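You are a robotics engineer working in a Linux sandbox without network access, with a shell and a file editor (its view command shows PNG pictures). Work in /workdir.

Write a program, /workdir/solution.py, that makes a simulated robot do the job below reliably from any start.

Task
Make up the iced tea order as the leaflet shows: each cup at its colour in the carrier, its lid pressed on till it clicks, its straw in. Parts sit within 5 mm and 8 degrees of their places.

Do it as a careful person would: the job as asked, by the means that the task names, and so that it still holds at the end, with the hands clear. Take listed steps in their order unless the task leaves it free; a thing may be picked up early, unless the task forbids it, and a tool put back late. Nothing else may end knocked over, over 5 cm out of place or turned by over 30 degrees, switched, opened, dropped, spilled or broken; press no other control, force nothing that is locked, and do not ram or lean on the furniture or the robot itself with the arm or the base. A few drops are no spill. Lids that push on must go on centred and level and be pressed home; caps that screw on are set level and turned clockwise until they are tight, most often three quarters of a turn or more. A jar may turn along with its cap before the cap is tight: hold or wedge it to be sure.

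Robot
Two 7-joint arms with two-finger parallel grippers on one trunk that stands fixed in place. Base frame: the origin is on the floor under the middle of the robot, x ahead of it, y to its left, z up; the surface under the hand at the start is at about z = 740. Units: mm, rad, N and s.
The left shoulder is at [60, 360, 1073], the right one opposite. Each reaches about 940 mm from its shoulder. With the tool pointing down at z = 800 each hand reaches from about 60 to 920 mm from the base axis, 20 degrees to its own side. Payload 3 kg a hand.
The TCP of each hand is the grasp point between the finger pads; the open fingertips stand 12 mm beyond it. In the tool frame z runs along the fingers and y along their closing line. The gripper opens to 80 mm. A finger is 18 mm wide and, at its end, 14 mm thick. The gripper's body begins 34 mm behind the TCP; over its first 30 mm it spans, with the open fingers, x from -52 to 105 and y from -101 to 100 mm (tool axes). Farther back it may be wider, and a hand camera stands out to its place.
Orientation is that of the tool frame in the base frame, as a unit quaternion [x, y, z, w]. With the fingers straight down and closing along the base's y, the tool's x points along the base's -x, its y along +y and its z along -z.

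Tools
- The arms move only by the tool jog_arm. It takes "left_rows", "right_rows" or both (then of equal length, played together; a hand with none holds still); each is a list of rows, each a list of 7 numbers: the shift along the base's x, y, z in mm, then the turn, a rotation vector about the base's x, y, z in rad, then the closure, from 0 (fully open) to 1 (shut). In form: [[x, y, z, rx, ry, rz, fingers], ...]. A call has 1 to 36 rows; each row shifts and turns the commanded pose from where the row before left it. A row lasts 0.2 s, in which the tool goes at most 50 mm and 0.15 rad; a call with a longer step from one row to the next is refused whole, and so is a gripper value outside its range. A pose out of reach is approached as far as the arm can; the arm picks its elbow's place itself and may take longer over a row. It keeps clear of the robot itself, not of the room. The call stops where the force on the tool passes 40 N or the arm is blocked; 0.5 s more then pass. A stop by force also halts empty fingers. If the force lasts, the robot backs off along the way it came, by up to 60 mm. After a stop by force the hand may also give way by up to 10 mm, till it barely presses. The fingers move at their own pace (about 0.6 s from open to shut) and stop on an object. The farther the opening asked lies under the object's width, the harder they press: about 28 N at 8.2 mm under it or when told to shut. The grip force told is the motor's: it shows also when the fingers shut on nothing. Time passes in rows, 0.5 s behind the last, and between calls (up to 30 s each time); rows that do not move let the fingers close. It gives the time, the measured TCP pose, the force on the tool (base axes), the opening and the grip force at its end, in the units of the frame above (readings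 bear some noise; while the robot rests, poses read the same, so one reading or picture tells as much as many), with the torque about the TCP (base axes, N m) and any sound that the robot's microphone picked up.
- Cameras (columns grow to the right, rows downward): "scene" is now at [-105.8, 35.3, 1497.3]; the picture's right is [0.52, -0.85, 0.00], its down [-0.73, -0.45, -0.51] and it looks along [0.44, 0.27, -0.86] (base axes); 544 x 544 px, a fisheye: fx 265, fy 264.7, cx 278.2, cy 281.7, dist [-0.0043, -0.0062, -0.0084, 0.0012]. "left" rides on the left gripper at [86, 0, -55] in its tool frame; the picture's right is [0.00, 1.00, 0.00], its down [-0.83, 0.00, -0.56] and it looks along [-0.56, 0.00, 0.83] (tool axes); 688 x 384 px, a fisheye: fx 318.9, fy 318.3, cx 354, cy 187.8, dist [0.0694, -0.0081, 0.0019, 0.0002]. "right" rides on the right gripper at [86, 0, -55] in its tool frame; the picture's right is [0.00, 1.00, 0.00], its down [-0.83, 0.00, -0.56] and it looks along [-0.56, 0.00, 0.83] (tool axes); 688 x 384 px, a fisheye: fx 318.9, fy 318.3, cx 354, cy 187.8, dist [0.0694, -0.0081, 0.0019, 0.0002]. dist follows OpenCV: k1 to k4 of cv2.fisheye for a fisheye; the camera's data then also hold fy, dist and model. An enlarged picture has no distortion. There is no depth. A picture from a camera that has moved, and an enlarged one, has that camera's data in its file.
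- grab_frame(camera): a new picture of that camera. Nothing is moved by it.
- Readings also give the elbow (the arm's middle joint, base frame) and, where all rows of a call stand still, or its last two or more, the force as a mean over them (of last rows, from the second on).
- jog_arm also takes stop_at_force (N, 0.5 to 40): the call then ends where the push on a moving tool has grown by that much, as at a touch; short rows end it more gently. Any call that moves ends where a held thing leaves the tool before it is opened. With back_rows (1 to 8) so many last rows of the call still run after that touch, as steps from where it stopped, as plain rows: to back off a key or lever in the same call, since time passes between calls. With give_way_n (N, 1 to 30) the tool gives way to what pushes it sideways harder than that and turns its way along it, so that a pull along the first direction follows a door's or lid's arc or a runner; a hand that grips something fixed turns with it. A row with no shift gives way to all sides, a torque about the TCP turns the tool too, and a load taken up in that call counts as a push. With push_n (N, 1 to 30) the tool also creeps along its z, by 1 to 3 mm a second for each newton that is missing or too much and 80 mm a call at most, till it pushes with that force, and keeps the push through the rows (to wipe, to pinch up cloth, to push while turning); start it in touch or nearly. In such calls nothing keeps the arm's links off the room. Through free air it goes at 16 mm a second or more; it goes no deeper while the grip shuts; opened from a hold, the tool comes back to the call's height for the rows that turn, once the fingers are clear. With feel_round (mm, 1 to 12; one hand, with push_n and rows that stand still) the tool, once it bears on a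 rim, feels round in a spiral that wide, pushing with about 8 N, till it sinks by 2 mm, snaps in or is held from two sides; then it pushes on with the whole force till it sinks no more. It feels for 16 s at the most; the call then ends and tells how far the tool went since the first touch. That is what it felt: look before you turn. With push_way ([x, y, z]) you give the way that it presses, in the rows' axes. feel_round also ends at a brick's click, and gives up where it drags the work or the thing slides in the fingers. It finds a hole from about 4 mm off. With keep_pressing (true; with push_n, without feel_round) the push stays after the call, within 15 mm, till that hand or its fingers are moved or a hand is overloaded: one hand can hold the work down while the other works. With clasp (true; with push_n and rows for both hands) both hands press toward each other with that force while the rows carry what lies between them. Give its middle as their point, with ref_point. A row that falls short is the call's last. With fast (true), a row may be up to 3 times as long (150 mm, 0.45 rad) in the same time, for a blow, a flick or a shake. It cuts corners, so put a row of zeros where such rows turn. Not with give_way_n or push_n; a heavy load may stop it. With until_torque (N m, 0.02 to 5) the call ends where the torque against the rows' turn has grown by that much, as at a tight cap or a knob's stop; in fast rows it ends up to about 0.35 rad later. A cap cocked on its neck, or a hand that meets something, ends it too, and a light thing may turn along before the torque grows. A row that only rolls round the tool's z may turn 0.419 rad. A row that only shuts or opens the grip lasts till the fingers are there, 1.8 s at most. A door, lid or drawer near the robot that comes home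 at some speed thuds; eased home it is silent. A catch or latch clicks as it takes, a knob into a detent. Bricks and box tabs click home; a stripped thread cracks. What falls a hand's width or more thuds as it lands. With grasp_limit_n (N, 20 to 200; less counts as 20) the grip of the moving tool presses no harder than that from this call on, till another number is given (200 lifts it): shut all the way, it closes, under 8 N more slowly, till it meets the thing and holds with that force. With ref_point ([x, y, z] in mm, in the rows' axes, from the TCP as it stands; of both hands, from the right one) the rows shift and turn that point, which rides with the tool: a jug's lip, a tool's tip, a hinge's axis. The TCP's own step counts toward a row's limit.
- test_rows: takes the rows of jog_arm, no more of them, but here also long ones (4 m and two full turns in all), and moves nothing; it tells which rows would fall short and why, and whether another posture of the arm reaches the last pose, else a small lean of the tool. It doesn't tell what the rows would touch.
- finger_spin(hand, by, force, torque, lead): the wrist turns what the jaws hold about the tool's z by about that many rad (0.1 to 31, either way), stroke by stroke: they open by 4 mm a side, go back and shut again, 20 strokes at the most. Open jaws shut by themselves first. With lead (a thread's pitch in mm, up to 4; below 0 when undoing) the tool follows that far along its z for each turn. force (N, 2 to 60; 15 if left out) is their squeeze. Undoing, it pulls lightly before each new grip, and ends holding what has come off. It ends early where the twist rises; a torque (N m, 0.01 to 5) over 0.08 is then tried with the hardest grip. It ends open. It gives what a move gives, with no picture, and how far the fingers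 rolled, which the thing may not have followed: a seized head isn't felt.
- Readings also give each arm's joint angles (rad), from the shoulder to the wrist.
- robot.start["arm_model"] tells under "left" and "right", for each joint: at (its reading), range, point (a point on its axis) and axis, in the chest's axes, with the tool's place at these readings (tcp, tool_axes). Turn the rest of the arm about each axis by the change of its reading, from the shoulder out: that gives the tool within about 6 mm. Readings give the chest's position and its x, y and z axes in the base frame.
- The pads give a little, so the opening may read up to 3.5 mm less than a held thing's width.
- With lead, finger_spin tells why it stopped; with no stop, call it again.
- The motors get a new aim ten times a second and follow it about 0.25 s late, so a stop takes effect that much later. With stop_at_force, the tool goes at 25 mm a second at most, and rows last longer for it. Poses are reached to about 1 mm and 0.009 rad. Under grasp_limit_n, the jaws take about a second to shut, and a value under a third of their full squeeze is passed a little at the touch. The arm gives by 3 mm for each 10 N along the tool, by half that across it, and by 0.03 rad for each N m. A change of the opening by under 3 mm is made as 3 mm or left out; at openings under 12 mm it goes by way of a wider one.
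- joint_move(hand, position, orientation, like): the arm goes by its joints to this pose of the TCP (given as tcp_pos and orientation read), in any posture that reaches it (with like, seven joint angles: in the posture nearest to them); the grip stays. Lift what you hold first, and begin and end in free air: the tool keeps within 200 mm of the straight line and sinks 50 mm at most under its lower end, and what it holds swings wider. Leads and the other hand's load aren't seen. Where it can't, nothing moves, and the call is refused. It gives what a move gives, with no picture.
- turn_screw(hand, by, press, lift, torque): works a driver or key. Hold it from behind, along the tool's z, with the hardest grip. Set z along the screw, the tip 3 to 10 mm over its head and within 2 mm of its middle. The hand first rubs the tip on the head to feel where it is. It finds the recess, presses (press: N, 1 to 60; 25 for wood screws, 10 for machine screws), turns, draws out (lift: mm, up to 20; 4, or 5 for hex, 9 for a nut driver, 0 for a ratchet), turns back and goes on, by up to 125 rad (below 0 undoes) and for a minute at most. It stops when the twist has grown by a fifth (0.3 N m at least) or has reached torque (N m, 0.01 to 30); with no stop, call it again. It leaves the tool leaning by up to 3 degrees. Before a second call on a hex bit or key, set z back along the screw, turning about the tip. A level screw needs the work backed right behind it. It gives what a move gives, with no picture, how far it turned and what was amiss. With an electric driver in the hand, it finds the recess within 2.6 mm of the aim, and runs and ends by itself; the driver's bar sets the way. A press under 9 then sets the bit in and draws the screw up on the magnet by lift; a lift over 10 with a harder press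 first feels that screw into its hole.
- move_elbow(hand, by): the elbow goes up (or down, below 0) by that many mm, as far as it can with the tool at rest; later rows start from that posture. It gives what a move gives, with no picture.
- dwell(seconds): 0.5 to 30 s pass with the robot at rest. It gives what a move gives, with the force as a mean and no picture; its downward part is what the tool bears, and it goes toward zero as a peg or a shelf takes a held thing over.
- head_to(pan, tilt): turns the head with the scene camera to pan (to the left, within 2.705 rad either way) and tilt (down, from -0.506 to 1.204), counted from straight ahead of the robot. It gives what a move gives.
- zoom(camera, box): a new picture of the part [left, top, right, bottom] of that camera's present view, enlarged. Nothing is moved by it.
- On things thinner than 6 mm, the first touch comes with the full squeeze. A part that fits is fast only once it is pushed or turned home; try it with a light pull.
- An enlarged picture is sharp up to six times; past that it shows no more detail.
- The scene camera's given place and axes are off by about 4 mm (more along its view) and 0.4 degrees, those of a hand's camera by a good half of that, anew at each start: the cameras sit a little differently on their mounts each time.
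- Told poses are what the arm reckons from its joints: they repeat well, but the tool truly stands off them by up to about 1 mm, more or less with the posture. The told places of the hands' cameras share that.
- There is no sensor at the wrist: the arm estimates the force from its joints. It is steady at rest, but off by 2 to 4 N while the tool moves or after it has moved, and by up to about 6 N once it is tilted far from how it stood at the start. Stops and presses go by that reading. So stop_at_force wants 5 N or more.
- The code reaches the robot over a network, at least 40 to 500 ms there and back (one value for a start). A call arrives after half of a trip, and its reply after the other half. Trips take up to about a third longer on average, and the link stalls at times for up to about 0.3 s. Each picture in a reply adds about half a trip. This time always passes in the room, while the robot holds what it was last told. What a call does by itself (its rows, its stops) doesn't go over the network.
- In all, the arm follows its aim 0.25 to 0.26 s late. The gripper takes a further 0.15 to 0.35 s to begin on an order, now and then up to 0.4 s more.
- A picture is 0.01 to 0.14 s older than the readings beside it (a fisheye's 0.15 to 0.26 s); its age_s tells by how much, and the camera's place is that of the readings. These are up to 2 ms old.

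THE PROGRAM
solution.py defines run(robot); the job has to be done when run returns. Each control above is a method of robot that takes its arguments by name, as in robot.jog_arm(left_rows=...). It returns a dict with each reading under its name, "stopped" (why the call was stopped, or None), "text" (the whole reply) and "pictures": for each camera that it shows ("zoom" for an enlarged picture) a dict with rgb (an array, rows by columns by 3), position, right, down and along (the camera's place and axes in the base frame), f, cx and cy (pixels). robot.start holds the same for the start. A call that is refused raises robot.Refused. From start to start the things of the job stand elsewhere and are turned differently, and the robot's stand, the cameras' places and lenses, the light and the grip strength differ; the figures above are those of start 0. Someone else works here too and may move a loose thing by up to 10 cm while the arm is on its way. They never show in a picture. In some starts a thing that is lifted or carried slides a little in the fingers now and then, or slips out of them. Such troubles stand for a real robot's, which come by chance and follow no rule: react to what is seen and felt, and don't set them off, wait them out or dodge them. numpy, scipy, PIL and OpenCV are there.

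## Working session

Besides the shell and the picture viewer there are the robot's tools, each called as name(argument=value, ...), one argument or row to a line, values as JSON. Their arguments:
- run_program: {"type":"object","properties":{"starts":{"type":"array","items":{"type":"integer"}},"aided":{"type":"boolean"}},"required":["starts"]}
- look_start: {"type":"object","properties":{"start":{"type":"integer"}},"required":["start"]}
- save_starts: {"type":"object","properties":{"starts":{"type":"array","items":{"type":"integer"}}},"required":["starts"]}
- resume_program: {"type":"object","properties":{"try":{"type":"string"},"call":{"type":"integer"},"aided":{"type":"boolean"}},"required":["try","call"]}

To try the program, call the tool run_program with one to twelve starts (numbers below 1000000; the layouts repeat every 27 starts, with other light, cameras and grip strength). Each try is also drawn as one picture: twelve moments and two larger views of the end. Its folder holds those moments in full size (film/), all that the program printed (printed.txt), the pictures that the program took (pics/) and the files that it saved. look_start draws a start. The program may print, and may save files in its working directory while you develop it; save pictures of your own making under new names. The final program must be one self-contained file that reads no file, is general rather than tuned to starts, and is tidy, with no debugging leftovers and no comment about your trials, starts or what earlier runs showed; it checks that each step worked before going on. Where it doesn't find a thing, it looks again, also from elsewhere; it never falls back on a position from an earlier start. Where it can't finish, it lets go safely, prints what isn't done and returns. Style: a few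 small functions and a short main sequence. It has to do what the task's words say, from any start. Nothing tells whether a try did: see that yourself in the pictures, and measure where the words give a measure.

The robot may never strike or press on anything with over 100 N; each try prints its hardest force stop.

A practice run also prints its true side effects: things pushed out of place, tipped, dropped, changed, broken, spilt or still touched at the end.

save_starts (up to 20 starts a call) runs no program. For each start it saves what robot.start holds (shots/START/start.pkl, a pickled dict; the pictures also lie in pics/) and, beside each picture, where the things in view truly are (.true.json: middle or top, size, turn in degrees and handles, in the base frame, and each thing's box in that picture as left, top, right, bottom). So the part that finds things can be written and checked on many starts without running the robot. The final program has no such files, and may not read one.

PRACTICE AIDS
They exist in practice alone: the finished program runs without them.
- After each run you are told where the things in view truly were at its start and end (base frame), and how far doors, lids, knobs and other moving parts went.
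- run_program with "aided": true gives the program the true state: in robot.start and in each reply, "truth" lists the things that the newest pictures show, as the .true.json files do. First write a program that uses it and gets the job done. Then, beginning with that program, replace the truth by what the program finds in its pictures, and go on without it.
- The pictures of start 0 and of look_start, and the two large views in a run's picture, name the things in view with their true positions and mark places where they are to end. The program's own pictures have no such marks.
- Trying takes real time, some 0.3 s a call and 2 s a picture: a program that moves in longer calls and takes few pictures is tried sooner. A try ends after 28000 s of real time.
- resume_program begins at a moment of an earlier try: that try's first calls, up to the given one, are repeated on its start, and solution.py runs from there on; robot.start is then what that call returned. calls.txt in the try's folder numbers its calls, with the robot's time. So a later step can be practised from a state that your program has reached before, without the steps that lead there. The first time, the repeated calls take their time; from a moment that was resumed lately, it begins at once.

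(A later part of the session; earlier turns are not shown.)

```bash
cd /workdir && wc -l src/* && cat src/1_parts.py src/2_vision.py
```

```text
  153 src/1_parts.py
  265 src/2_vision.py
  144 src/3_arm.py
  213 src/4_table.py
  179 src/5_plan.py
  198 src/6_job.py
 1152 total
"""Makes up the iced tea order: carrier square on the board, then cups, lids and straws, colour by colour.

Each round parks the hands, finds all parts by fitting their outlines to the three cameras' pictures, takes the
next part that is not in its place there, and checks it from close by. Lengths are in mm, poses are 4 x 4 matrices.
A part's origin is the middle of its foot; labels face its -y.
"""
import itertools
from collections import namedtuple
from contextlib import suppress

import cv2
import numpy as np
from numpy.linalg import inv, norm
from scipy.spatial.transform import Rotation

TABLE_Z = 740.0
BOARD_SIZE = (760, 260, 12)
POCKET_X = {"red": 84, "green": 0, "yellow": -84}
HEIGHT = {"board": 12, "block": 33, "carrier": 38, "cup": 95, "lid": 16, "straw": 150}
# How far above its seat a part first meets the thing that takes it, and how far above it waits to be looked at.
ENTRY = {"carrier": 3, "cup": 34, "lid": 6, "straw": 101}
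HOVER = {"block": 20, "carrier": 20, "cup": 50, "lid": 66, "straw": 125}
PRESS_FORCES = (17, 23, 29)
MAX_TRIES = 9


# Geometry

def frame(place=(0, 0, 0), axes=np.eye(3)):
    pose = np.eye(4)
    pose[:3, :3], pose[:3, 3] = axes, place
    return pose


def turn(axis, degrees):
    return frame(axes=Rotation.from_euler(axis, degrees, degrees=True).as_matrix())


def raised(pose, height):
    return frame((0, 0, height)) @ pose


def moved(pose, points):
    return np.asarray(points, float) @ pose[:3, :3].T + pose[:3, 3]


def step_between(start, end):
    """Shift and rotation vector, in the base's axes, that lead from one pose to another."""
    return np.r_[end[:3, 3] - start[:3, 3], Rotation.from_matrix(end[:3, :3] @ start[:3, :3].T).as_rotvec()]


def apart(one, other):
    """The distance and the angle in degrees between two poses."""
    step = step_between(one, other)
    return np.array([norm(step[:3]), np.degrees(norm(step[3:]))])


def tilt_of(pose):
    return np.degrees(np.arccos(np.clip(pose[2, 2], -1, 1)))


def spin_of(pose):
    return np.degrees(np.arctan2(pose[1, 0] - pose[0, 1], pose[0, 0] + pose[1, 1]))


def levelled(pose, height):
    """The pose set upright about the point of its axis at that height."""
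    return frame(moved(pose, (0, 0, height)) - (0, 0, height)) @ turn("z", spin_of(pose))


def wrapped(degrees):
    return (degrees + 180) % 360 - 180


def lathe(*profile, count=48):
    """Points on circles round the z axis, each circle given as radius and height."""
    a = (np.arange(count) + 0.5) * 2 * np.pi / count
    return np.vstack([np.c_[r * np.cos(a), r * np.sin(a), np.full(count, z)] for r, z in profile])


def lattice(xs, ys, zs):
    return np.stack(np.meshgrid(xs, ys, zs), axis=-1).reshape(-1, 3).astype(float)


DOWN = turn("y", 180)


# Parts

def shape_of(kind, colour):
    """What a part looks like: for each tint, convex pieces that in turn add (True) or cut away (False) its patch."""
    if kind == "cup":
        tea = [(True, lathe((26.3, 75.5)))] if colour == "red" else []
        return {colour: [(True, lathe((21.8, 0), (28.9, 95))), (False, lathe((27.8, 95)))] + tea}
    if kind == "lid":
        return {colour: [(True, lathe((31.4, 0), (31.4, 7.8), (30.2, 9))), (True, lathe((22, 9), (22, 14.5), (20.5, 16)))]}
    if kind == "lid on cup":
        return {colour: [(True, lathe((21.8, -89.3), (28.5, 0)))] + shape_of("lid", colour)[colour]}
    if kind == "straw":
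        return {colour: [(True, lathe((4, 0), (4, 150), count=24))]}
    if kind == "carrier":
        corners = lathe((10, 4), (10, 35), (7.5, 38), count=16)
        cell = corners + np.sign(corners) * (31.5, 29.5, 0)
        pulp = [(True, lattice((-126, 126), (-40, 40), (0, 4)))] + [(True, cell + (x, 0, 0)) for x in POCKET_X.values()]
        return {"pulp": pulp, **{c: [(True, lattice((x - 22, x + 22), (-36, -30), 38))] for c, x in POCKET_X.items()}}
    if kind == "block":
        return {"wood": [(True, lattice((-75, 75), (-20, 20), (0, 33)))]}
    return {"plain": [(True, lattice((-0.5, 0.5), (-0.5, 0.5), 1) * BOARD_SIZE)]}


def skin_of(kind):
    """Points on a part that a hand has to keep clear of. The board's stand for the leaflet leaning behind it."""
    if kind == "cup":
        return lathe(*np.linspace((22, 0), (29, 95), 8), count=20)
    if kind == "lid":
        return lathe((31.5, 0), (31.5, 9), (22, 16), (9, 16), count=20)
    if kind == "straw":
        return lathe(*np.linspace((4, 0), (4, 150), 14), count=4)
    if kind == "carrier":
        return lattice(np.linspace(-126, 126, 19), np.linspace(-40, 40, 7), (0, 38))
    if kind == "block":
        return lattice(np.linspace(-75, 75, 12), np.linspace(-20, 20, 4), (0, 16, 33))
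    sheet = lattice(np.linspace(-260, 260, 27), 160, np.linspace(0, 260, 14))
    return sheet + sheet[:, 2:] * (0, 0.53, 0)


class Part:
    """A thing on the table, with the part that takes it and its seat there."""

    def __init__(self, kind, colour=None, base=None, seat=(0, 0, 0)):
        self.kind, self.colour, self.base, self.seat = kind, colour, base, frame(seat)
        self.name = f"{colour} {kind}" if colour else kind
        self.shape, self.skin, self.height = shape_of(kind, colour), skin_of(kind), HEIGHT[kind]
        self.bounds = np.array([[self.skin.min(0), self.skin.max(0)]])
        self.freedom = np.array([1, 1, 0, 0, 0, 1] if kind == "block" else [1, 1, 1, 1, 1, colour is None])
        self.pose, self.tries = None, 0
        self.placed = self.closed = False

    def middle(self):
        return moved(self.pose, (0, 0, self.height / 2))

    def flipped(self):
        """The pose, end for end, in which a straw or a lid shows the same outline."""
        return self.pose @ frame((0, 0, 9 if self.kind == "lid" else self.height)) @ DOWN

    def rests_on(self, other):
        return self.placed and (self.base is other or self.base.rests_on(other))


class Trouble(Exception):
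    """A step did not work out; the job goes on with a fresh look at the table."""


# Seeing

# Trapezoids over hue (degrees) and saturation.
TINTS = {
    "red": ((-30, -18, 6, 16), (0.22, 0.55, 1, 2)),
    "green": ((85, 110, 160, 180), (0.16, 0.42, 1, 2)),
    "yellow": ((38.5, 42.5, 62, 75), (0.3, 0.6, 1, 2)),
    "pulp": ((22, 29, 42, 48), (0.14, 0.27, 0.44, 0.56)),
    "wood": ((20, 27, 36, 41), (0.25, 0.46, 0.64, 0.74)),
}
# Corners of one open finger's dark pad, in the tool frame.
PAD = np.array([[7.3, 50.5, 10.9], [7.3, 39.8, 10.9], [-4.8, 41.3, 14.2], [-10.1, 41.4, 13.2],
                [-10.1, 40.8, -4.1], [-10.1, 49.1, -4.3], [7.3, 50.3, -4.1]])
# How far a fit may take a pose along the base's x, y and z (mm) and about its own (rad).
FREE = (30, 30, 30, 0.5, 0.5, 0.5)
UPRIGHT = (30, 30, 30, 0, 0, 0.5)
FLAT = (30, 30, 0, 0, 0, 0.5)
SHIFT = (8, 8, 8, 0, 0, 0)
HELD_OUT = (1, 1, 1, 0.05, 0.05, 0)
THREADED = (0.5, 0.5, 10, 0.2, 0.2, 0)


class View:
    """An enlarged picture, balanced to grey, with its camera and a map of the depth beyond which things are hidden."""

    def __init__(self, picture, correction=np.eye(4)):
        self.eye, self.axes = picture["position"], np.array([picture["right"], picture["down"], picture["along"]])
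        self.f, self.centre = picture["f"], np.array([picture["cx"], picture["cy"]])
        rgb = cv2.GaussianBlur(np.asarray(picture["rgb"], np.float32), (0, 0), 0.7) + 1
        few = rgb[::4, ::4].reshape(-1, 3)
        grey = few[(np.ptp(few, axis=1) < 0.25 * few.max(1)) & (few.max(1) > 40) & (few.max(1) < 245)]
        if len(grey) > 500:
            rgb /= np.median(grey / grey.mean(1, keepdims=True), axis=0)
        hue, self.saturation, self.value = cv2.split(cv2.cvtColor(rgb, cv2.COLOR_RGB2HSV))
        self.hue = (hue + 90) % 360 - 90
        self.maps = {"dark": -2 * np.log(self.value), "plain": 6 * np.log(self.value)}
        self.correct(correction)
        self.hide([])

    def correct(self, correction):
        self.eye, self.axes = moved(correction, self.eye), self.axes @ correction[:3, :3].T
        slopes = (np.dstack(np.indices(self.hue.shape)[::-1]) - self.centre) / self.f
        self.rays = np.float32(slopes @ self.axes[:2] + self.axes[2])

    def hide(self, solids):
        """Leaves out what lies behind these convex solids, and also what lies before those that look alike."""
        depth = self.maps["depth"] = np.zeros_like(self.value)
        depth[4:-4, 4:-4] = 1e5
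        for pose, points, alike in solids:
            eye = moved(inv(pose), self.eye)
            gap = np.clip(eye, points.min(0), points.max(0)) - eye
            uv, ahead = self.project(moved(pose, points))
            if gap.any() and np.sum(ahead > 5) > 2:
                polygon, mask = cv2.convexHull(np.int32(uv[ahead > 5].round())), np.zeros(depth.shape, np.uint8)
                inside = cv2.polylines(cv2.fillConvexPoly(mask, polygon, 1), [polygon], True, 1, 5).view(bool)
                entry = np.max(gap[:, None] / (pose[:3, :3].T @ self.rays[inside].T + 1e-9), axis=0)
                depth[inside] = 0 if alike else np.minimum(depth[inside], entry)

    def tint(self, name):
        if name not in self.maps:
            hues, saturations = TINTS[name]
            self.maps[name] = np.float32(np.interp(self.hue, hues, (0, 1, 1, 0)) * np.interp(self.value, (12, 24), (0, 1))
                                         * np.interp(self.saturation, saturations, (0, 1, 1, 0)))
        return self.maps[name]

    def project(self, points):
        """The points' pixels and depths."""
        x, y, depth = np.tensordot(self.axes, points - self.eye, (1, -1))
        depth = np.maximum(depth, 1)
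        return np.stack([self.f * x / depth + self.centre[0], self.f * y / depth + self.centre[1]], axis=-1), depth

    def lookup(self, layer, uv):
        uv = np.clip(uv + 0.5, 0, len(layer) - 1).astype(int)
        return layer[uv[..., 1], uv[..., 0]]

    def shows(self, uv, depth):
        return depth < self.lookup(self.maps["depth"], uv)

    def contrast(self, name, uv, step):
        inner, outer = (cv2.remap(self.tint(name), np.float32(at), None, cv2.INTER_LINEAR, borderMode=cv2.BORDER_REPLICATE)
                        for at in (uv - step, uv + step))
        return np.abs(inner - outer) if name == "plain" else inner - outer


def hull(view, points, pose):
    """A convex piece's contour in the view: its corners, their pixels, and the sides' outward normals and lengths."""
    uv, _ = view.project(moved(pose, points))
    order = cv2.convexHull(np.float32(uv), returnPoints=False).ravel()
    order = np.append(order, order[0])
    sides = np.diff(uv[order], axis=0)
    lengths = norm(sides, axis=1) + 1e-9
    return points[order], uv[order], sides[:, ::-1] * (1, -1) / lengths[:, None], lengths


def outline(view, shape, pose, count, margin):
    """For each tint, the shape's points that lie on the rim of its patch, and the outward normals in the picture."""
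    for name, pieces in shape.items():
        hulls = [(adds, *hull(view, points, pose)) for adds, points in pieces
                 if adds or (view.eye - moved(pose, points[0])) @ pose[:3, 2] > 0]
        points, normals = [], []
        for adds, corners, _, outward, lengths in hulls:
            ends = np.r_[0, np.cumsum(lengths ** 0.7)]
            at = np.interp((np.arange(count) + 0.5) / count * ends[-1], ends, np.arange(len(ends)))
            side = at.astype(int)
            points.append(corners[side] + (at - side)[:, None] * (corners[side + 1] - corners[side]))
            normals.append(outward[side] if adds else -outward[side])
        points, normals = np.vstack(points), np.vstack(normals)
        probes = view.project(moved(pose, points))[0] + np.array([-margin, margin])[:, None, None] * normals
        painted = np.zeros(probes.shape[:2], bool)
        for adds, _, uv, outward, _ in hulls:
            painted[np.all(probes @ outward.T < np.sum(uv[:-1] * outward, axis=1), axis=-1)] = adds
        on_rim = painted[0] & ~painted[1]
        if on_rim.any():
            yield name, points[on_rim], normals[on_rim]


def edge_gaps(view, shape, pose, reach):
    """Rows of: outline point, direction across the outline, distance along it to the seen edge, pixels per mm."""
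    rows = [np.empty((0, 8))]
    for name, points, normals in outline(view, shape, pose, 90, 2.5):
        points = moved(pose, points)
        uv, depth = view.project(points)
        scales = view.f / depth
        span = int(np.clip(reach * np.median(scales), 2, 90)) + 1
        steps = np.arange(-span, span + 1)
        drop = view.contrast(name, uv[:, None] + steps[:, None] * normals[:, None], 1.5 * normals[:, None])
        peaks = drop[:, 1:-1] >= np.maximum(drop[:, :-2], drop[:, 2:])
        best = 1 + np.argmax(peaks * (np.tanh(drop) * np.exp(-0.7 * (steps / span) ** 2))[:, 1:-1], axis=1)
        weights = np.maximum(drop, 1e-6) ** 2 * (np.abs(steps - steps[best, None]) <= 2)
        gaps = np.where(drop[np.arange(len(uv)), best] > 0.25, weights @ steps / weights.sum(1), np.nan)
        across = np.c_[normals, -np.sum(normals * (uv - view.centre), axis=1) / view.f] @ view.axes
        rows.append(np.c_[points, across, gaps / scales, scales][view.shows(uv, depth)])
    return np.vstack(rows)


def fit(views, shape, start, slack, reach=8.0, pivot=(0, 0, 0)):
    """Moves a pose till the shape's outline lies on the pictures' edges. Gives it and the share that lies on them.

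    Colours bleed, so each picture's edges are allowed to lie about a pixel inward or outward all round.
    """
    pose, change, pivot = start, np.zeros(6 + len(views)), moved(start, pivot)
    stiffness = 1 / np.r_[np.maximum(slack, 1e-6), np.ones(len(views))] ** 2
    for width in np.geomspace(reach, 1.2, 3 + int(min(reach, 8))):
        rows = [edge_gaps(view, shape, pose, width) for view in views]
        rows = np.c_[np.vstack(rows), np.repeat(np.eye(len(views)), [len(some) for some in rows], axis=0)]
        seen = rows[np.isfinite(rows[:, 6])]
        gaps, spread = seen[:, 6], np.maximum(width / 4, 0.7 / seen[:, 7])
        levers = np.cross(seen[:, :3] - pivot - change[:3], seen[:, 3:6]) @ start[:3, :3]
        slope, step = np.c_[seen[:, 3:6], levers, seen[:, 8:] / seen[:, 7:8]], 0 * change
        for _ in range(4):
            weighted = slope.T / (3 * spread * (1 + ((gaps - slope @ step) / (2 * spread)) ** 2)) ** 2
            step = np.linalg.solve(weighted @ slope + np.diag(stiffness), weighted @ gaps - stiffness * change)
        change[:6] += step[:6]
        pose = frame(pivot + change[:3], Rotation.from_rotvec(start[:3, :3] @ change[3:6]).as_matrix()) @ frame(-pivot) @ start
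    return pose, np.sum(np.abs(gaps - slope @ step) < np.maximum(0.7, 1.5 / seen[:, 7])) / max(len(rows), 20)


def likeness(views, shape, pose, shifts, count):
    """For each shift of the pose: the contrast summed over the outline's visible points, their number, and that of all."""
    total, shown, whole = np.zeros(len(shifts)), np.zeros(len(shifts)), 1e-9
    typical = frame(shifts.mean(0)) @ pose
    for view in views:
        margin = max(1.8, 3.5 * view.f / view.project(typical[:3, 3])[1])
        for name, points, normals in outline(view, shape, typical, count, margin):
            uv, depth = view.project(moved(pose, points) + shifts[:, None])
            visible = view.shows(uv, depth)
            total += np.sum(np.clip(view.contrast(name, uv, margin * normals), 0, 1) * visible, axis=1)
            shown += visible.sum(1)
            whole += len(normals)
    return total, shown, whole


def merit(views, shape, pose, shifts=np.zeros((1, 3)), count=36):
    total, shown, whole = likeness(views, shape, pose, shifts, count)
    return total / np.maximum(shown, 0.5 * whole)


def fit_part(views, part, start, slack, height):
    """As fit, turning about that height. A straw's sides fit anywhere along it, so it is slid to where its ends do."""
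    pose, share = fit(views, part.shape, start, slack * part.freedom, 8, (0, 0, height))
    if part.kind == "straw":
        slides = np.arange(-45, 46, 1.5)
        slide = slides[np.argmax(merit(views, part.shape, pose, np.outer(slides, pose[:3, 2]), 120) - np.abs(slides) / 2000)]
        pose, share = fit(views, part.shape, pose @ frame((0, 0, slide)), slack * part.freedom, 6, (0, 0, height - slide))
    return pose, share


def tinted_spots(views, name, spots, radius):
    """The spots that have the tint within that radius in at least two views, or in the only one."""
    votes = 0
    for view in views:
        uv, depth = view.project(spots)
        size = 2 * int(radius * view.f / depth.mean()) + 1
        votes = votes + (view.lookup(cv2.dilate(view.tint(name) * (view.maps["depth"] > 0), np.ones((size, size))), uv) > 0.6)
    return spots[votes >= min(2, len(views))]


def search(views, part, turns, spots, slack, rise=(-7, 20)):
    """The pose that suits the pictures best, starting from these turns with the middle at these spots, and its merit.

    The height of the part's lowest point over the table is taken to lie within rise.
    """
    middle, found = np.array([0, 0, part.height / 2]), []
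    cells = (spots[:, :2] - spots[:, :2].min(0, initial=1e4)) // 160 @ (1, 100)
    for attitude, cell in itertools.product(turns, np.unique(cells)):
        pose = attitude @ frame(-middle)
        lowest = spots[:, 2] + moved(pose, part.skin)[:, 2].min() - TABLE_Z
        shifts = spots[(cells == cell) & (lowest > rise[0]) & (lowest < rise[1])]
        if len(shifts):
            shifts = shifts[np.argsort(-merit(views, part.shape, pose, shifts, 10))[:12]]
            merits = merit(views, part.shape, pose, shifts)
            found.append((merits.max(), frame(shifts[merits.argmax()]) @ pose))
    found.sort(key=lambda entry: -entry[0])
    poses = [fit_part(views, part, pose, slack, middle[2])[0] for _, pose in found[:4]]
    return max(((pose, merit(views, part.shape, pose)[0]) for pose in poses), key=lambda entry: entry[1], default=(None, 0))


def attitudes(tilts, step):
    """Turns that lean a part by these tilts to all sides, about that many degrees apart."""
    return [turn("z", side) @ turn("y", tilt) for tilt in tilts
            for side in np.linspace(0, 360, 1 + int(359 * np.sin(np.radians(tilt)) / step), endpoint=False)]


def guesses(kind):
    """Turns to search a part in, with the slack and rise for the search: the likely ones first."""
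    if kind == "cup":
        return [(attitudes((0, 86), 15), FREE, (-7, 22)), (attitudes(range(0, 181, 15), 20), FREE, (-7, 60))]
    if kind == "lid":
        return [(attitudes((0, 20), 20), FREE, (-7, 130)), (attitudes((40, 60, 80), 20), FREE, (-7, 120))]
    if kind == "straw":
        return [(attitudes((0, 90), 4), FREE, (-7, 22)), (attitudes(range(0, 91, 6), 6), FREE, (-7, 130))]
    if kind == "block":
        return [([turn("z", angle) for angle in range(0, 180, 6)], FLAT, (10, 14))]
    return [([turn("z", angle) for angle in range(0, 360, 8)], FREE, (-4, 17))]


def with_label(views, cup):
    """The cup's pose, spun about its axis to where its white label is seen, or else to the side that is not seen."""
    wall = lathe(*np.linspace((25.4, 46), (27.2, 70), 7), count=180).reshape(7, 180, 3)
    points, outward = moved(cup.pose, wall), (wall * (1, 1, 0) / 26 - (0, 0, 0.07)) @ cup.pose[:3, :3].T
    whiteness = np.zeros(180)
    for view in views:
        facing = np.sum((view.eye - points) * outward, axis=-1) / norm(view.eye - points, axis=-1)
        uv, depth = view.project(points)
        weight = np.maximum(facing - 0.15, 0) * view.shows(uv, depth) * view.f / depth
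        whiteness += np.sum(weight * (0.5 - view.lookup(view.tint(cup.colour), uv)), axis=0)
    sides = np.arange(1, 360, 2)
    cover = np.clip(25.5 - np.abs(wrapped(sides - sides[:, None])) / 2, 0, 1) @ whiteness
    odds = np.exp((cover - cover.max()) / (0.01 * np.ptp(cover) + 1e-9))
    return cup.pose @ turn("z", np.degrees(np.angle(odds @ np.exp(1j * np.radians(sides)))) + 90)


def enlarge(robot, camera, lens, eye, axes, points):
    """A picture of that camera, enlarged so that it just shows these points."""
    local = (np.asarray(points) - eye) @ np.transpose(axes)
    slopes = np.clip(local[:, :2] / np.maximum(local[:, 2:], 1), -1.2, 1.2)
    middle, half = (slopes.min(0) + slopes.max(0)) / 2, max(np.ptp(slopes, axis=0).max() / 2, 0.2)
    ends = middle + half * np.array([[-1, 0], [1, 0], [0, -1], [0, 1]])
    spread = norm(ends, axis=1, keepdims=True) + 1e-9
    uv = lens["f"] * ends * np.arctan(spread) / spread + (lens["cx"], lens["cy"])
    size = np.array(np.shape(lens["rgb"])[1::-1])
    corners = np.r_[np.clip(uv.min(0), 0, size - 40), np.clip(uv.max(0), 40, size)]
    return robot.zoom(camera=camera, box=[int(c) for c in corners])["pictures"]["zoom"]
```

```bash
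cd /workdir && cat src/3_arm.py src/4_table.py
```

```text
# Arms

REACH = 715
ELBOW_UP = [0, 0, 0, 2, 0, 1, 0]
CAMERA = frame((86, 0, -55), np.transpose([[0, 1, 0], [-0.827, 0, -0.562], [-0.562, 0, 0.827]]))


def hand_boxes(opening):
    """Low and high corners, in the tool frame, of the fingers' three sections, the body, its two boxes and its neck."""
    y = opening / 2
    finger = [((-9, y, -4), (9, y + 14, 12)), ((-10, y + 5, -15), (10, y + 21, -4)), ((-11, y + 4, -32), (11, y + 27, -15))]
    fingers = [np.sort(np.multiply(section, (1, side, 1)), axis=0) for section in finger for side in (1, -1)]
    return np.array(fingers + [((-24, -104, -155), (24, 104, -33)), ((-54, -22, -85), (-24, 22, -40)),
                               ((45, -18, -92), (114, 18, -44)), ((-50, -50, -290), (50, 50, -100))])


def box_corners(boxes):
    return np.where(lattice((0, 1), (0, 1), (0, 1)), boxes[:, 1:], boxes[:, :1])


class Arm:
    """One arm with its gripper, its camera and the part that it holds."""

    def __init__(self, robot, hand):
        self.robot, self.hand, self.side = robot, hand, 1 if hand == "left" else -1
        self.shoulder = np.add(robot.start["chest position"], (60, 360 * self.side, 0))
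        self.opening, self.camera_error, self.load, self.heard_click = 80.0, None, None, False
        self.pose = self.width = self.joints = self.origin = None
        self.read(robot.start)

    def read(self, reply):
        before, held, load = self.pose, self.width, self.load
        self.pose = frame(reply[self.hand + "_tcp_pos"], Rotation.from_quat(reply[self.hand + "_orientation"]).as_matrix())
        self.width, self.joints = reply[self.hand + "_width"], reply[self.hand + "_joint angles"]
        self.heard_click |= any(sound in reply["text"].partition("heard")[2] for sound in ("snap", "click"))
        if load:
            load.pose = self.pose @ inv(before) @ load.pose
            if self.width < max(held - 5, 3) or "left the tool" in reply["text"]:
                self.load = load.pose = None
                raise Trouble("it slipped out of the fingers")
        return reply

    def rows(self, poses, stride, twist=0.13):
        rows = []
        for start, end in zip([self.pose] + poses, poses):
            step = step_between(start, end)
            count = 1 + int(max(norm(step[:3]) / stride, norm(step[3:]) / twist))
            rows += [(step / count).tolist() + [1 - self.opening / 80]] * count
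        return rows

    def move(self, poses, stride=36, **options):
        """Goes through the poses, in steps of at most stride per row, and tells why it was stopped, if it was."""
        rows = self.rows(poses + poses[-1:], stride)
        for first in range(0, len(rows), 36):
            reply = self.read(self.robot.jog_arm(**{self.hand + "_rows": rows[first:first + 36]}, **options))
            if reply["stopped"]:
                break
        return reply["stopped"]

    def settle(self, pose):
        for _ in range(3):
            if self.move([pose], 15) or norm(step_between(self.pose, pose) * (1, 1, 0.3, 100, 100, 0)) < 0.8:
                break

    def feel(self, pose):
        """Goes slowly toward the pose until something is touched, and gives how far short of it the hand stopped."""
        self.move([pose], 4, stop_at_force=6)
        return apart(self.pose, pose)[0]

    def press(self, direction):
        """Presses along the direction, harder each time, until a click is heard."""
        for force in PRESS_FORCES:
            self.move([self.pose] * 6, push_n=force, push_way=direction.tolist())
            if self.heard_click:
                break
        return self.heard_click

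    def grip(self, opening):
        self.opening, self.load = min(opening, 80), None
        self.move([self.pose], grasp_limit_n=22)

    def straighten(self):
        """Brings the elbow back up where it has wandered to the side, since that shortens the arm's reach."""
        if abs(self.joints[2]) > 0.5 and not self.load:
            with suppress(self.robot.Refused):
                self.read(self.robot.joint_move(hand=self.hand, position=self.pose[:3, 3].tolist(), like=ELBOW_UP,
                                                orientation=Rotation.from_matrix(self.pose[:3, :3]).as_quat().tolist()))

    def can_follow(self, poses):
        try:
            return "short" not in self.robot.test_rows(**{self.hand + "_rows": self.rows(poses, 1000, 1.5)})["text"]
        except self.robot.Refused:
            return False

    def bearing(self, place):
        return np.degrees(np.arctan2(place[1] - self.shoulder[1], place[0] - self.shoulder[0]))

    def heading(self, pose):
        """The tool's turn about the vertical, counted within the range of the wrist."""
        middle = self.bearing(pose[:3, 3]) - 45 * self.side
        return middle + wrapped(spin_of(pose @ DOWN) - middle)

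    def wrist(self, pose):
        neck, axis = moved(pose, (0, 0, -207)), pose[:3, 2]
        inward = (self.shoulder - neck) * (1, 1, 0)
        inward -= inward @ axis * axis
        return neck + 88 * inward / (norm(inward) + 1e-9)

    def strain(self, pose, lift):
        """How awkward it is to reach this pose and that far above it; infinite where it is out of reach."""
        twist, lean = self.heading(pose) - self.bearing(pose[:3, 3]), 180 - tilt_of(pose)
        stretch = norm(self.wrist(pose) - self.shoulder + [(0, 0, 0), (0, 0, lift)], axis=1).max()
        if stretch > REACH or abs(twist + 45 * self.side) > 150 or lean > 92:
            return np.inf
        return max(0, stretch - 670) ** 2 / 100 + 8 * (twist / 100) ** 2 + 0.6 * lean + lean ** 2 / 100

    def route(self, start, end, height, count=5):
        """Poses that lead up to at least that height, across, turning the way that the wrist allows, and down."""
        places = [np.maximum(pose[:3, 3], (-np.inf, -np.inf, height)) for pose in (start, end)]
        headings = self.heading(start), self.heading(end)
        leans = [step_between(DOWN, turn("z", -heading) @ pose)[3:] for heading, pose in zip(headings, (start, end))]
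        return [frame(place) @ turn("z", heading) @ frame(axes=Rotation.from_rotvec(lean).as_matrix()) @ DOWN
                for place, heading, lean in zip(*(np.linspace(*ends, count) for ends in (places, headings, leans)))] + [end]

    def look(self, points):
        camera = self.pose @ CAMERA
        picture = enlarge(self.robot, self.hand, self.robot.start["pictures"][self.hand], camera[:3, 3], camera[:3, :3].T, points)
        return View(picture) if self.camera_error is None else View(picture, frame(-self.pose[:3, :3] @ self.camera_error))

    def watch(self, points):
        """Turns on the spot toward these points and looks at them."""
        x, y, _ = points.mean(0) - self.pose[:3, 3]
        self.move([frame(self.pose[:3, 3]) @ turn("z", np.degrees(np.arctan2(y, max(x, 30)))) @ turn("y", 166)])
        return self.look(points)

    def calibrate(self):
        """Finds how the camera sits on its mount from where it sees the open fingers' pads."""
        if self.camera_error is None and self.opening == 80:
            view = self.look(moved(self.pose, lattice(0, (-62, 62), 8)))
            pose, share = fit([view], {"dark": [(True, PAD), (True, PAD * (1, -1, 1))]}, self.pose, SHIFT, 6)
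            if share > 0.7:
                self.camera_error = moved(inv(self.pose), pose[:3, 3])


# The table

# Where the hands wait and look from: ahead of and beside the board's middle, height, turn inward.
LOOKOUTS = ((-190, 330, 1110, 25), (15, 250, 1040, 85), (-280, 220, 1100, 0))


class Table:
    """The robot and what it knows of the things before it."""

    def __init__(self, robot):
        self.robot, self.arms = robot, [Arm(robot, "left"), Arm(robot, "right")]
        self.board, self.block = Part("board"), Part("block")
        self.carrier = Part("carrier", None, self.board, (0, -55, 12))
        cups = [Part("cup", colour, self.carrier, (x, 0, 4)) for colour, x in POCKET_X.items()]
        lids = [Part("lid", cup.colour, cup, (0, 0, 89.3)) for cup in cups]
        straws = [Part("straw", lid.colour, lid, (0, 0, -85.3)) for lid in lids]
        self.steps = [[self.carrier], cups, lids, straws]
        self.parts = [self.carrier] + cups + lids + straws
        self.head, self.head_error, self.views, self.giver = None, np.eye(4), [], None

    def partner(self, arm):
        return self.arms[arm is self.arms[0]]

    def known(self, without=None):
        return [part for part in [self.block] + self.parts if part.pose is not None and part is not without]

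    def obstacles(self, without=None):
        """Points on all things but that one, and on a hand that holds a part out to the other."""
        points = [moved(part.pose, part.skin) for part in [self.board] + self.known(without)]
        if self.giver:
            points += [moved(self.giver.pose, lattice(*np.linspace(*box, 7).T)) for box in hand_boxes(self.giver.width)]
        return np.vstack(points)

    def inset(self, points):
        """How far inside the board's edges these points lie, seen from above."""
        return np.min(np.divide(BOARD_SIZE[:2], 2) - np.abs(moved(inv(self.board.pose), points)[..., :2]), axis=-1)

    def floor(self, points):
        return TABLE_Z + BOARD_SIZE[2] * (self.inset(points) > -3)

    def centre(self):
        if self.board.pose is not None:
            return self.board.pose[:3, 3]
        return np.array([680, np.mean([self.robot.start[arm.hand + "_tcp_pos"][1] for arm in self.arms]), TABLE_Z])

    def unhide(self, views, part):
        """Has the views leave out what the hands and the other parts hide of this one, and the label of its colour."""
        solids = [(arm.pose, corners, False) for arm in self.arms for corners in box_corners(hand_boxes(arm.width - 4))]
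        solids += [(other.pose, points, bool(part.colour) and other.colour == part.colour) for other in self.known(part)
                   for adds, points in next(iter(other.shape.values())) if adds and not other.closed]
        if part.colour and self.carrier.pose is not None:
            solids.append((self.carrier.pose, lattice((-22, 22), (-40, -30), (10, 38)) + (POCKET_X[part.colour], 0, 0), True))
        for view in views:
            view.hide(solids)
        return views

    def update(self, part, pose):
        """Notes a part's new pose; what is fitted to it goes along."""
        for other in self.parts:
            if other.rests_on(part):
                other.pose = pose @ inv(part.pose) @ other.pose
        part.pose = pose

    def measure(self, part, views, slack=FREE, pivot=0.9):
        """Fits the part in these views, level if that suits them as well, and tells whether it is there."""
        views, height = self.unhide(views, part), pivot * part.height
        pose, share = fit_part(views, part, part.pose, FLAT if part.placed else slack, height)
        if slack is FREE and not part.placed and tilt_of(pose) < 10:
            level, even = fit(views, part.shape, levelled(pose, height), UPRIGHT * part.freedom, 3, (0, 0, height))
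            if even > share - 0.05:
                pose, share = level, even
        if share > 0.55:
            self.update(part, pose)
        return share > 0.55

    def align(self, view, part):
        """Shifts a view's camera so that it sees the part where it is known to be; tells whether it sees it."""
        pose, share = fit(self.unhide([view], part), part.shape, part.pose, SHIFT, 10)
        view.correct(part.pose @ inv(pose))
        return share > 0.5

    def agrees(self, part):
        """Whether the last survey's pictures do not speak against the part's pose."""
        total, shown, _ = likeness(self.unhide(self.views, part), part.shape, part.pose, np.zeros((1, 3)), 36)
        return shown[0] < 8 or total[0] > 0.5 * shown[0]

    def park(self, arm, lookout=LOOKOUTS[0]):
        ahead, beside, height, inward = lookout
        pose = frame(np.r_[self.centre()[:2] + (ahead, beside * arm.side), height]) @ turn("z", -inward * arm.side) @ turn("y", 166)
        if arm.pose[2, 3] < 1000:
            arm.move([raised(arm.pose, 1000 - arm.pose[2, 3])])
        arm.opening = 0 if arm.load else 80
        if any(apart(arm.pose, pose) > (20, 4)) or arm.width < arm.opening - 3:
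            arm.move(arm.route(arm.pose, pose, 0)[1:-1], 48)
            arm.straighten()

    def gaze(self, points):
        if self.head is None:
            self.robot.head_to(pan=float(np.arctan2(self.centre()[1], self.centre()[0] + 150)), tilt=0.8)
            self.robot.dwell(seconds=0.5)
            self.head = self.robot.grab_frame(camera="scene")["pictures"]["scene"]
        axes = [self.head["right"], self.head["down"], self.head["along"]]
        return View(enlarge(self.robot, "scene", self.head, self.head["position"], axes, points), self.head_error)

    def overview(self, wide=1.0):
        return self.gaze(self.centre() + wide * lattice((-200, 200), (-520, 520), 0))

    def find_board(self):
        """Finds the straw block by its wood, and the board under it by its edges."""
        views = self.unhide([self.overview(1.15)], self.block)
        spots = self.centre() + lattice(np.arange(-250, 350, 4), np.arange(-450, 450, 4), 28.5)
        turns = [turn("z", angle) for angle in range(-130, -49, 5)]
        block, quality = search(views, self.block, turns, tinted_spots(views, "wood", spots, 5), FLAT)
        if quality > 0.3:
            spots = moved(block, lattice(np.arange(-120, 121, 4), np.arange(-150, 60, 4), -6))
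            turns = [turn("z", spin_of(block) + angle) for angle in range(-8, 9)]
            board, quality = search(views, self.board, turns, spots, FLAT)
            self.board.pose = board if quality > 0.35 else None

    def mount_error(self, view, play):
        """The correction, shifting a camera by about that much, that makes it see the board where it is."""
        board, slack = self.board, (play, play, play, 0.01, 0.01, 0.01)
        pose, share = fit(self.unhide([view], board), board.shape, board.pose, slack, 10 + 3 * play, moved(inv(board.pose), view.eye))
        return board.pose @ inv(pose) if share > 0.5 else np.eye(4)

    def look_around(self):
        """Takes the three cameras' views of the table and makes them agree on the board, as the hands measure it."""
        views = [arm.look(moved(arm.pose @ CAMERA, lattice((-100, 100), (-60, 20), 100))) for arm in self.arms]
        overview = self.overview()
        if not self.views:
            self.board.pose, _ = fit(self.unhide(views, self.board), self.board.shape, self.board.pose, FLAT, 30)
            self.head_error = self.mount_error(overview, 6)
            overview.correct(self.head_error)
        for view in views:
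            view.correct(self.mount_error(view, 1))
        self.views = views + [overview]

    def find(self, part, least):
        """Searches the whole table for a part: in its seat, then as it usually stands or lies, then in any attitude."""
        views, step = self.unhide(self.views, part), 8 if part is self.carrier else 5
        if part.kind == "straw" and part.base.placed and merit(views, part.shape, part.base.pose @ part.seat)[0] > 0.3:
            return part.base.pose @ part.seat
        spots = moved(self.board.pose, lattice(np.arange(-590, 590, step), np.arange(-370, 200, step), np.arange(3.5, 150, step)))
        spots = tinted_spots(views, next(iter(part.shape)), spots, 14 if part.kind == "cup" else step - 2)
        best = None, least
        for turns, slack, rise in guesses(part.kind):
            best = max(best, search(views, part, turns, spots, slack, rise), key=lambda entry: entry[1])
            if best[1] > 0.6:
                break
        return best[0]

    def settled(self, part, pose):
        """The pose made level, and set on the floor, where it nearly is."""
        if tilt_of(pose) > (8 if part.kind == "lid" else 3):
            return pose
        pose = levelled(pose, part.height / 2)
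        gap = pose[2, 3] - self.floor(pose[:3, 3])
        return raised(pose, -gap) if abs(gap) < 3.5 and part.kind != "straw" else pose

    def track(self, part):
        """Searches for a part unless it is seen where it was. One that is in its place has to be clearly seen elsewhere."""
        if part.pose is not None and self.agrees(part):
            return
        pose = self.find(part, 0.6 if part.placed and part.colour else 0.43)
        if pose is None:
            part.pose = part.pose if part.placed or part is self.block else None
        elif not part.placed or part is self.carrier or norm(moved(pose, (0, 0, part.height / 2)) - part.middle()) > 25:
            self.update(part, self.settled(part, pose))
            part.placed = any(other.rests_on(part) for other in self.parts)
            if part.kind == "cup":
                part.pose = with_label(self.views, part)

    def survey(self):
        """Parks the hands and brings the loose things' poses up to date, looking from elsewhere while one is missing."""
        failures = max([0] + [part.tries - 1 for part in self.parts if part.pose is None])
        for lookout in np.roll(LOOKOUTS, -failures, axis=0):
            if self.board.pose is None:
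                for arm in self.arms:
                    self.park(arm, lookout)
                self.find_board()
                if self.board.pose is None:
                    continue
            for arm in self.arms:
                self.park(arm, lookout)
                arm.calibrate()
            self.look_around()
            self.track(self.block)
            for part in [self.carrier] + sorted(self.parts[1:], key=lambda part: part.placed):
                if not (part.closed or part.base.closed or any(arm.load is part for arm in self.arms)):
                    self.track(part)
            if all(part.pose is not None for part in self.parts):
                break
        for arm in self.arms:
            self.park(arm)

    def inspect(self, arm, part, anchor=None):
        """Close views of a part: that hand's, and with an anchor a second one, made to agree with the first on it.

        There are none where the anchor is not seen.
        """
        points = np.vstack([moved(each.pose, box_corners(each.bounds + [[-15], [15]])[0]) for each in (part, anchor or part)])
        views = [arm.look(points)]
        if self.giver:
            return views + [self.gaze(points)]
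        if anchor is None:
            return views
        sightings = int(self.measure(anchor, views))
        for look in (self.partner(arm).watch, self.gaze):
            if sightings < 2 and self.align(view := look(points), anchor):
                views, sightings = views + [view], sightings + 1
        return views if sightings else []
```

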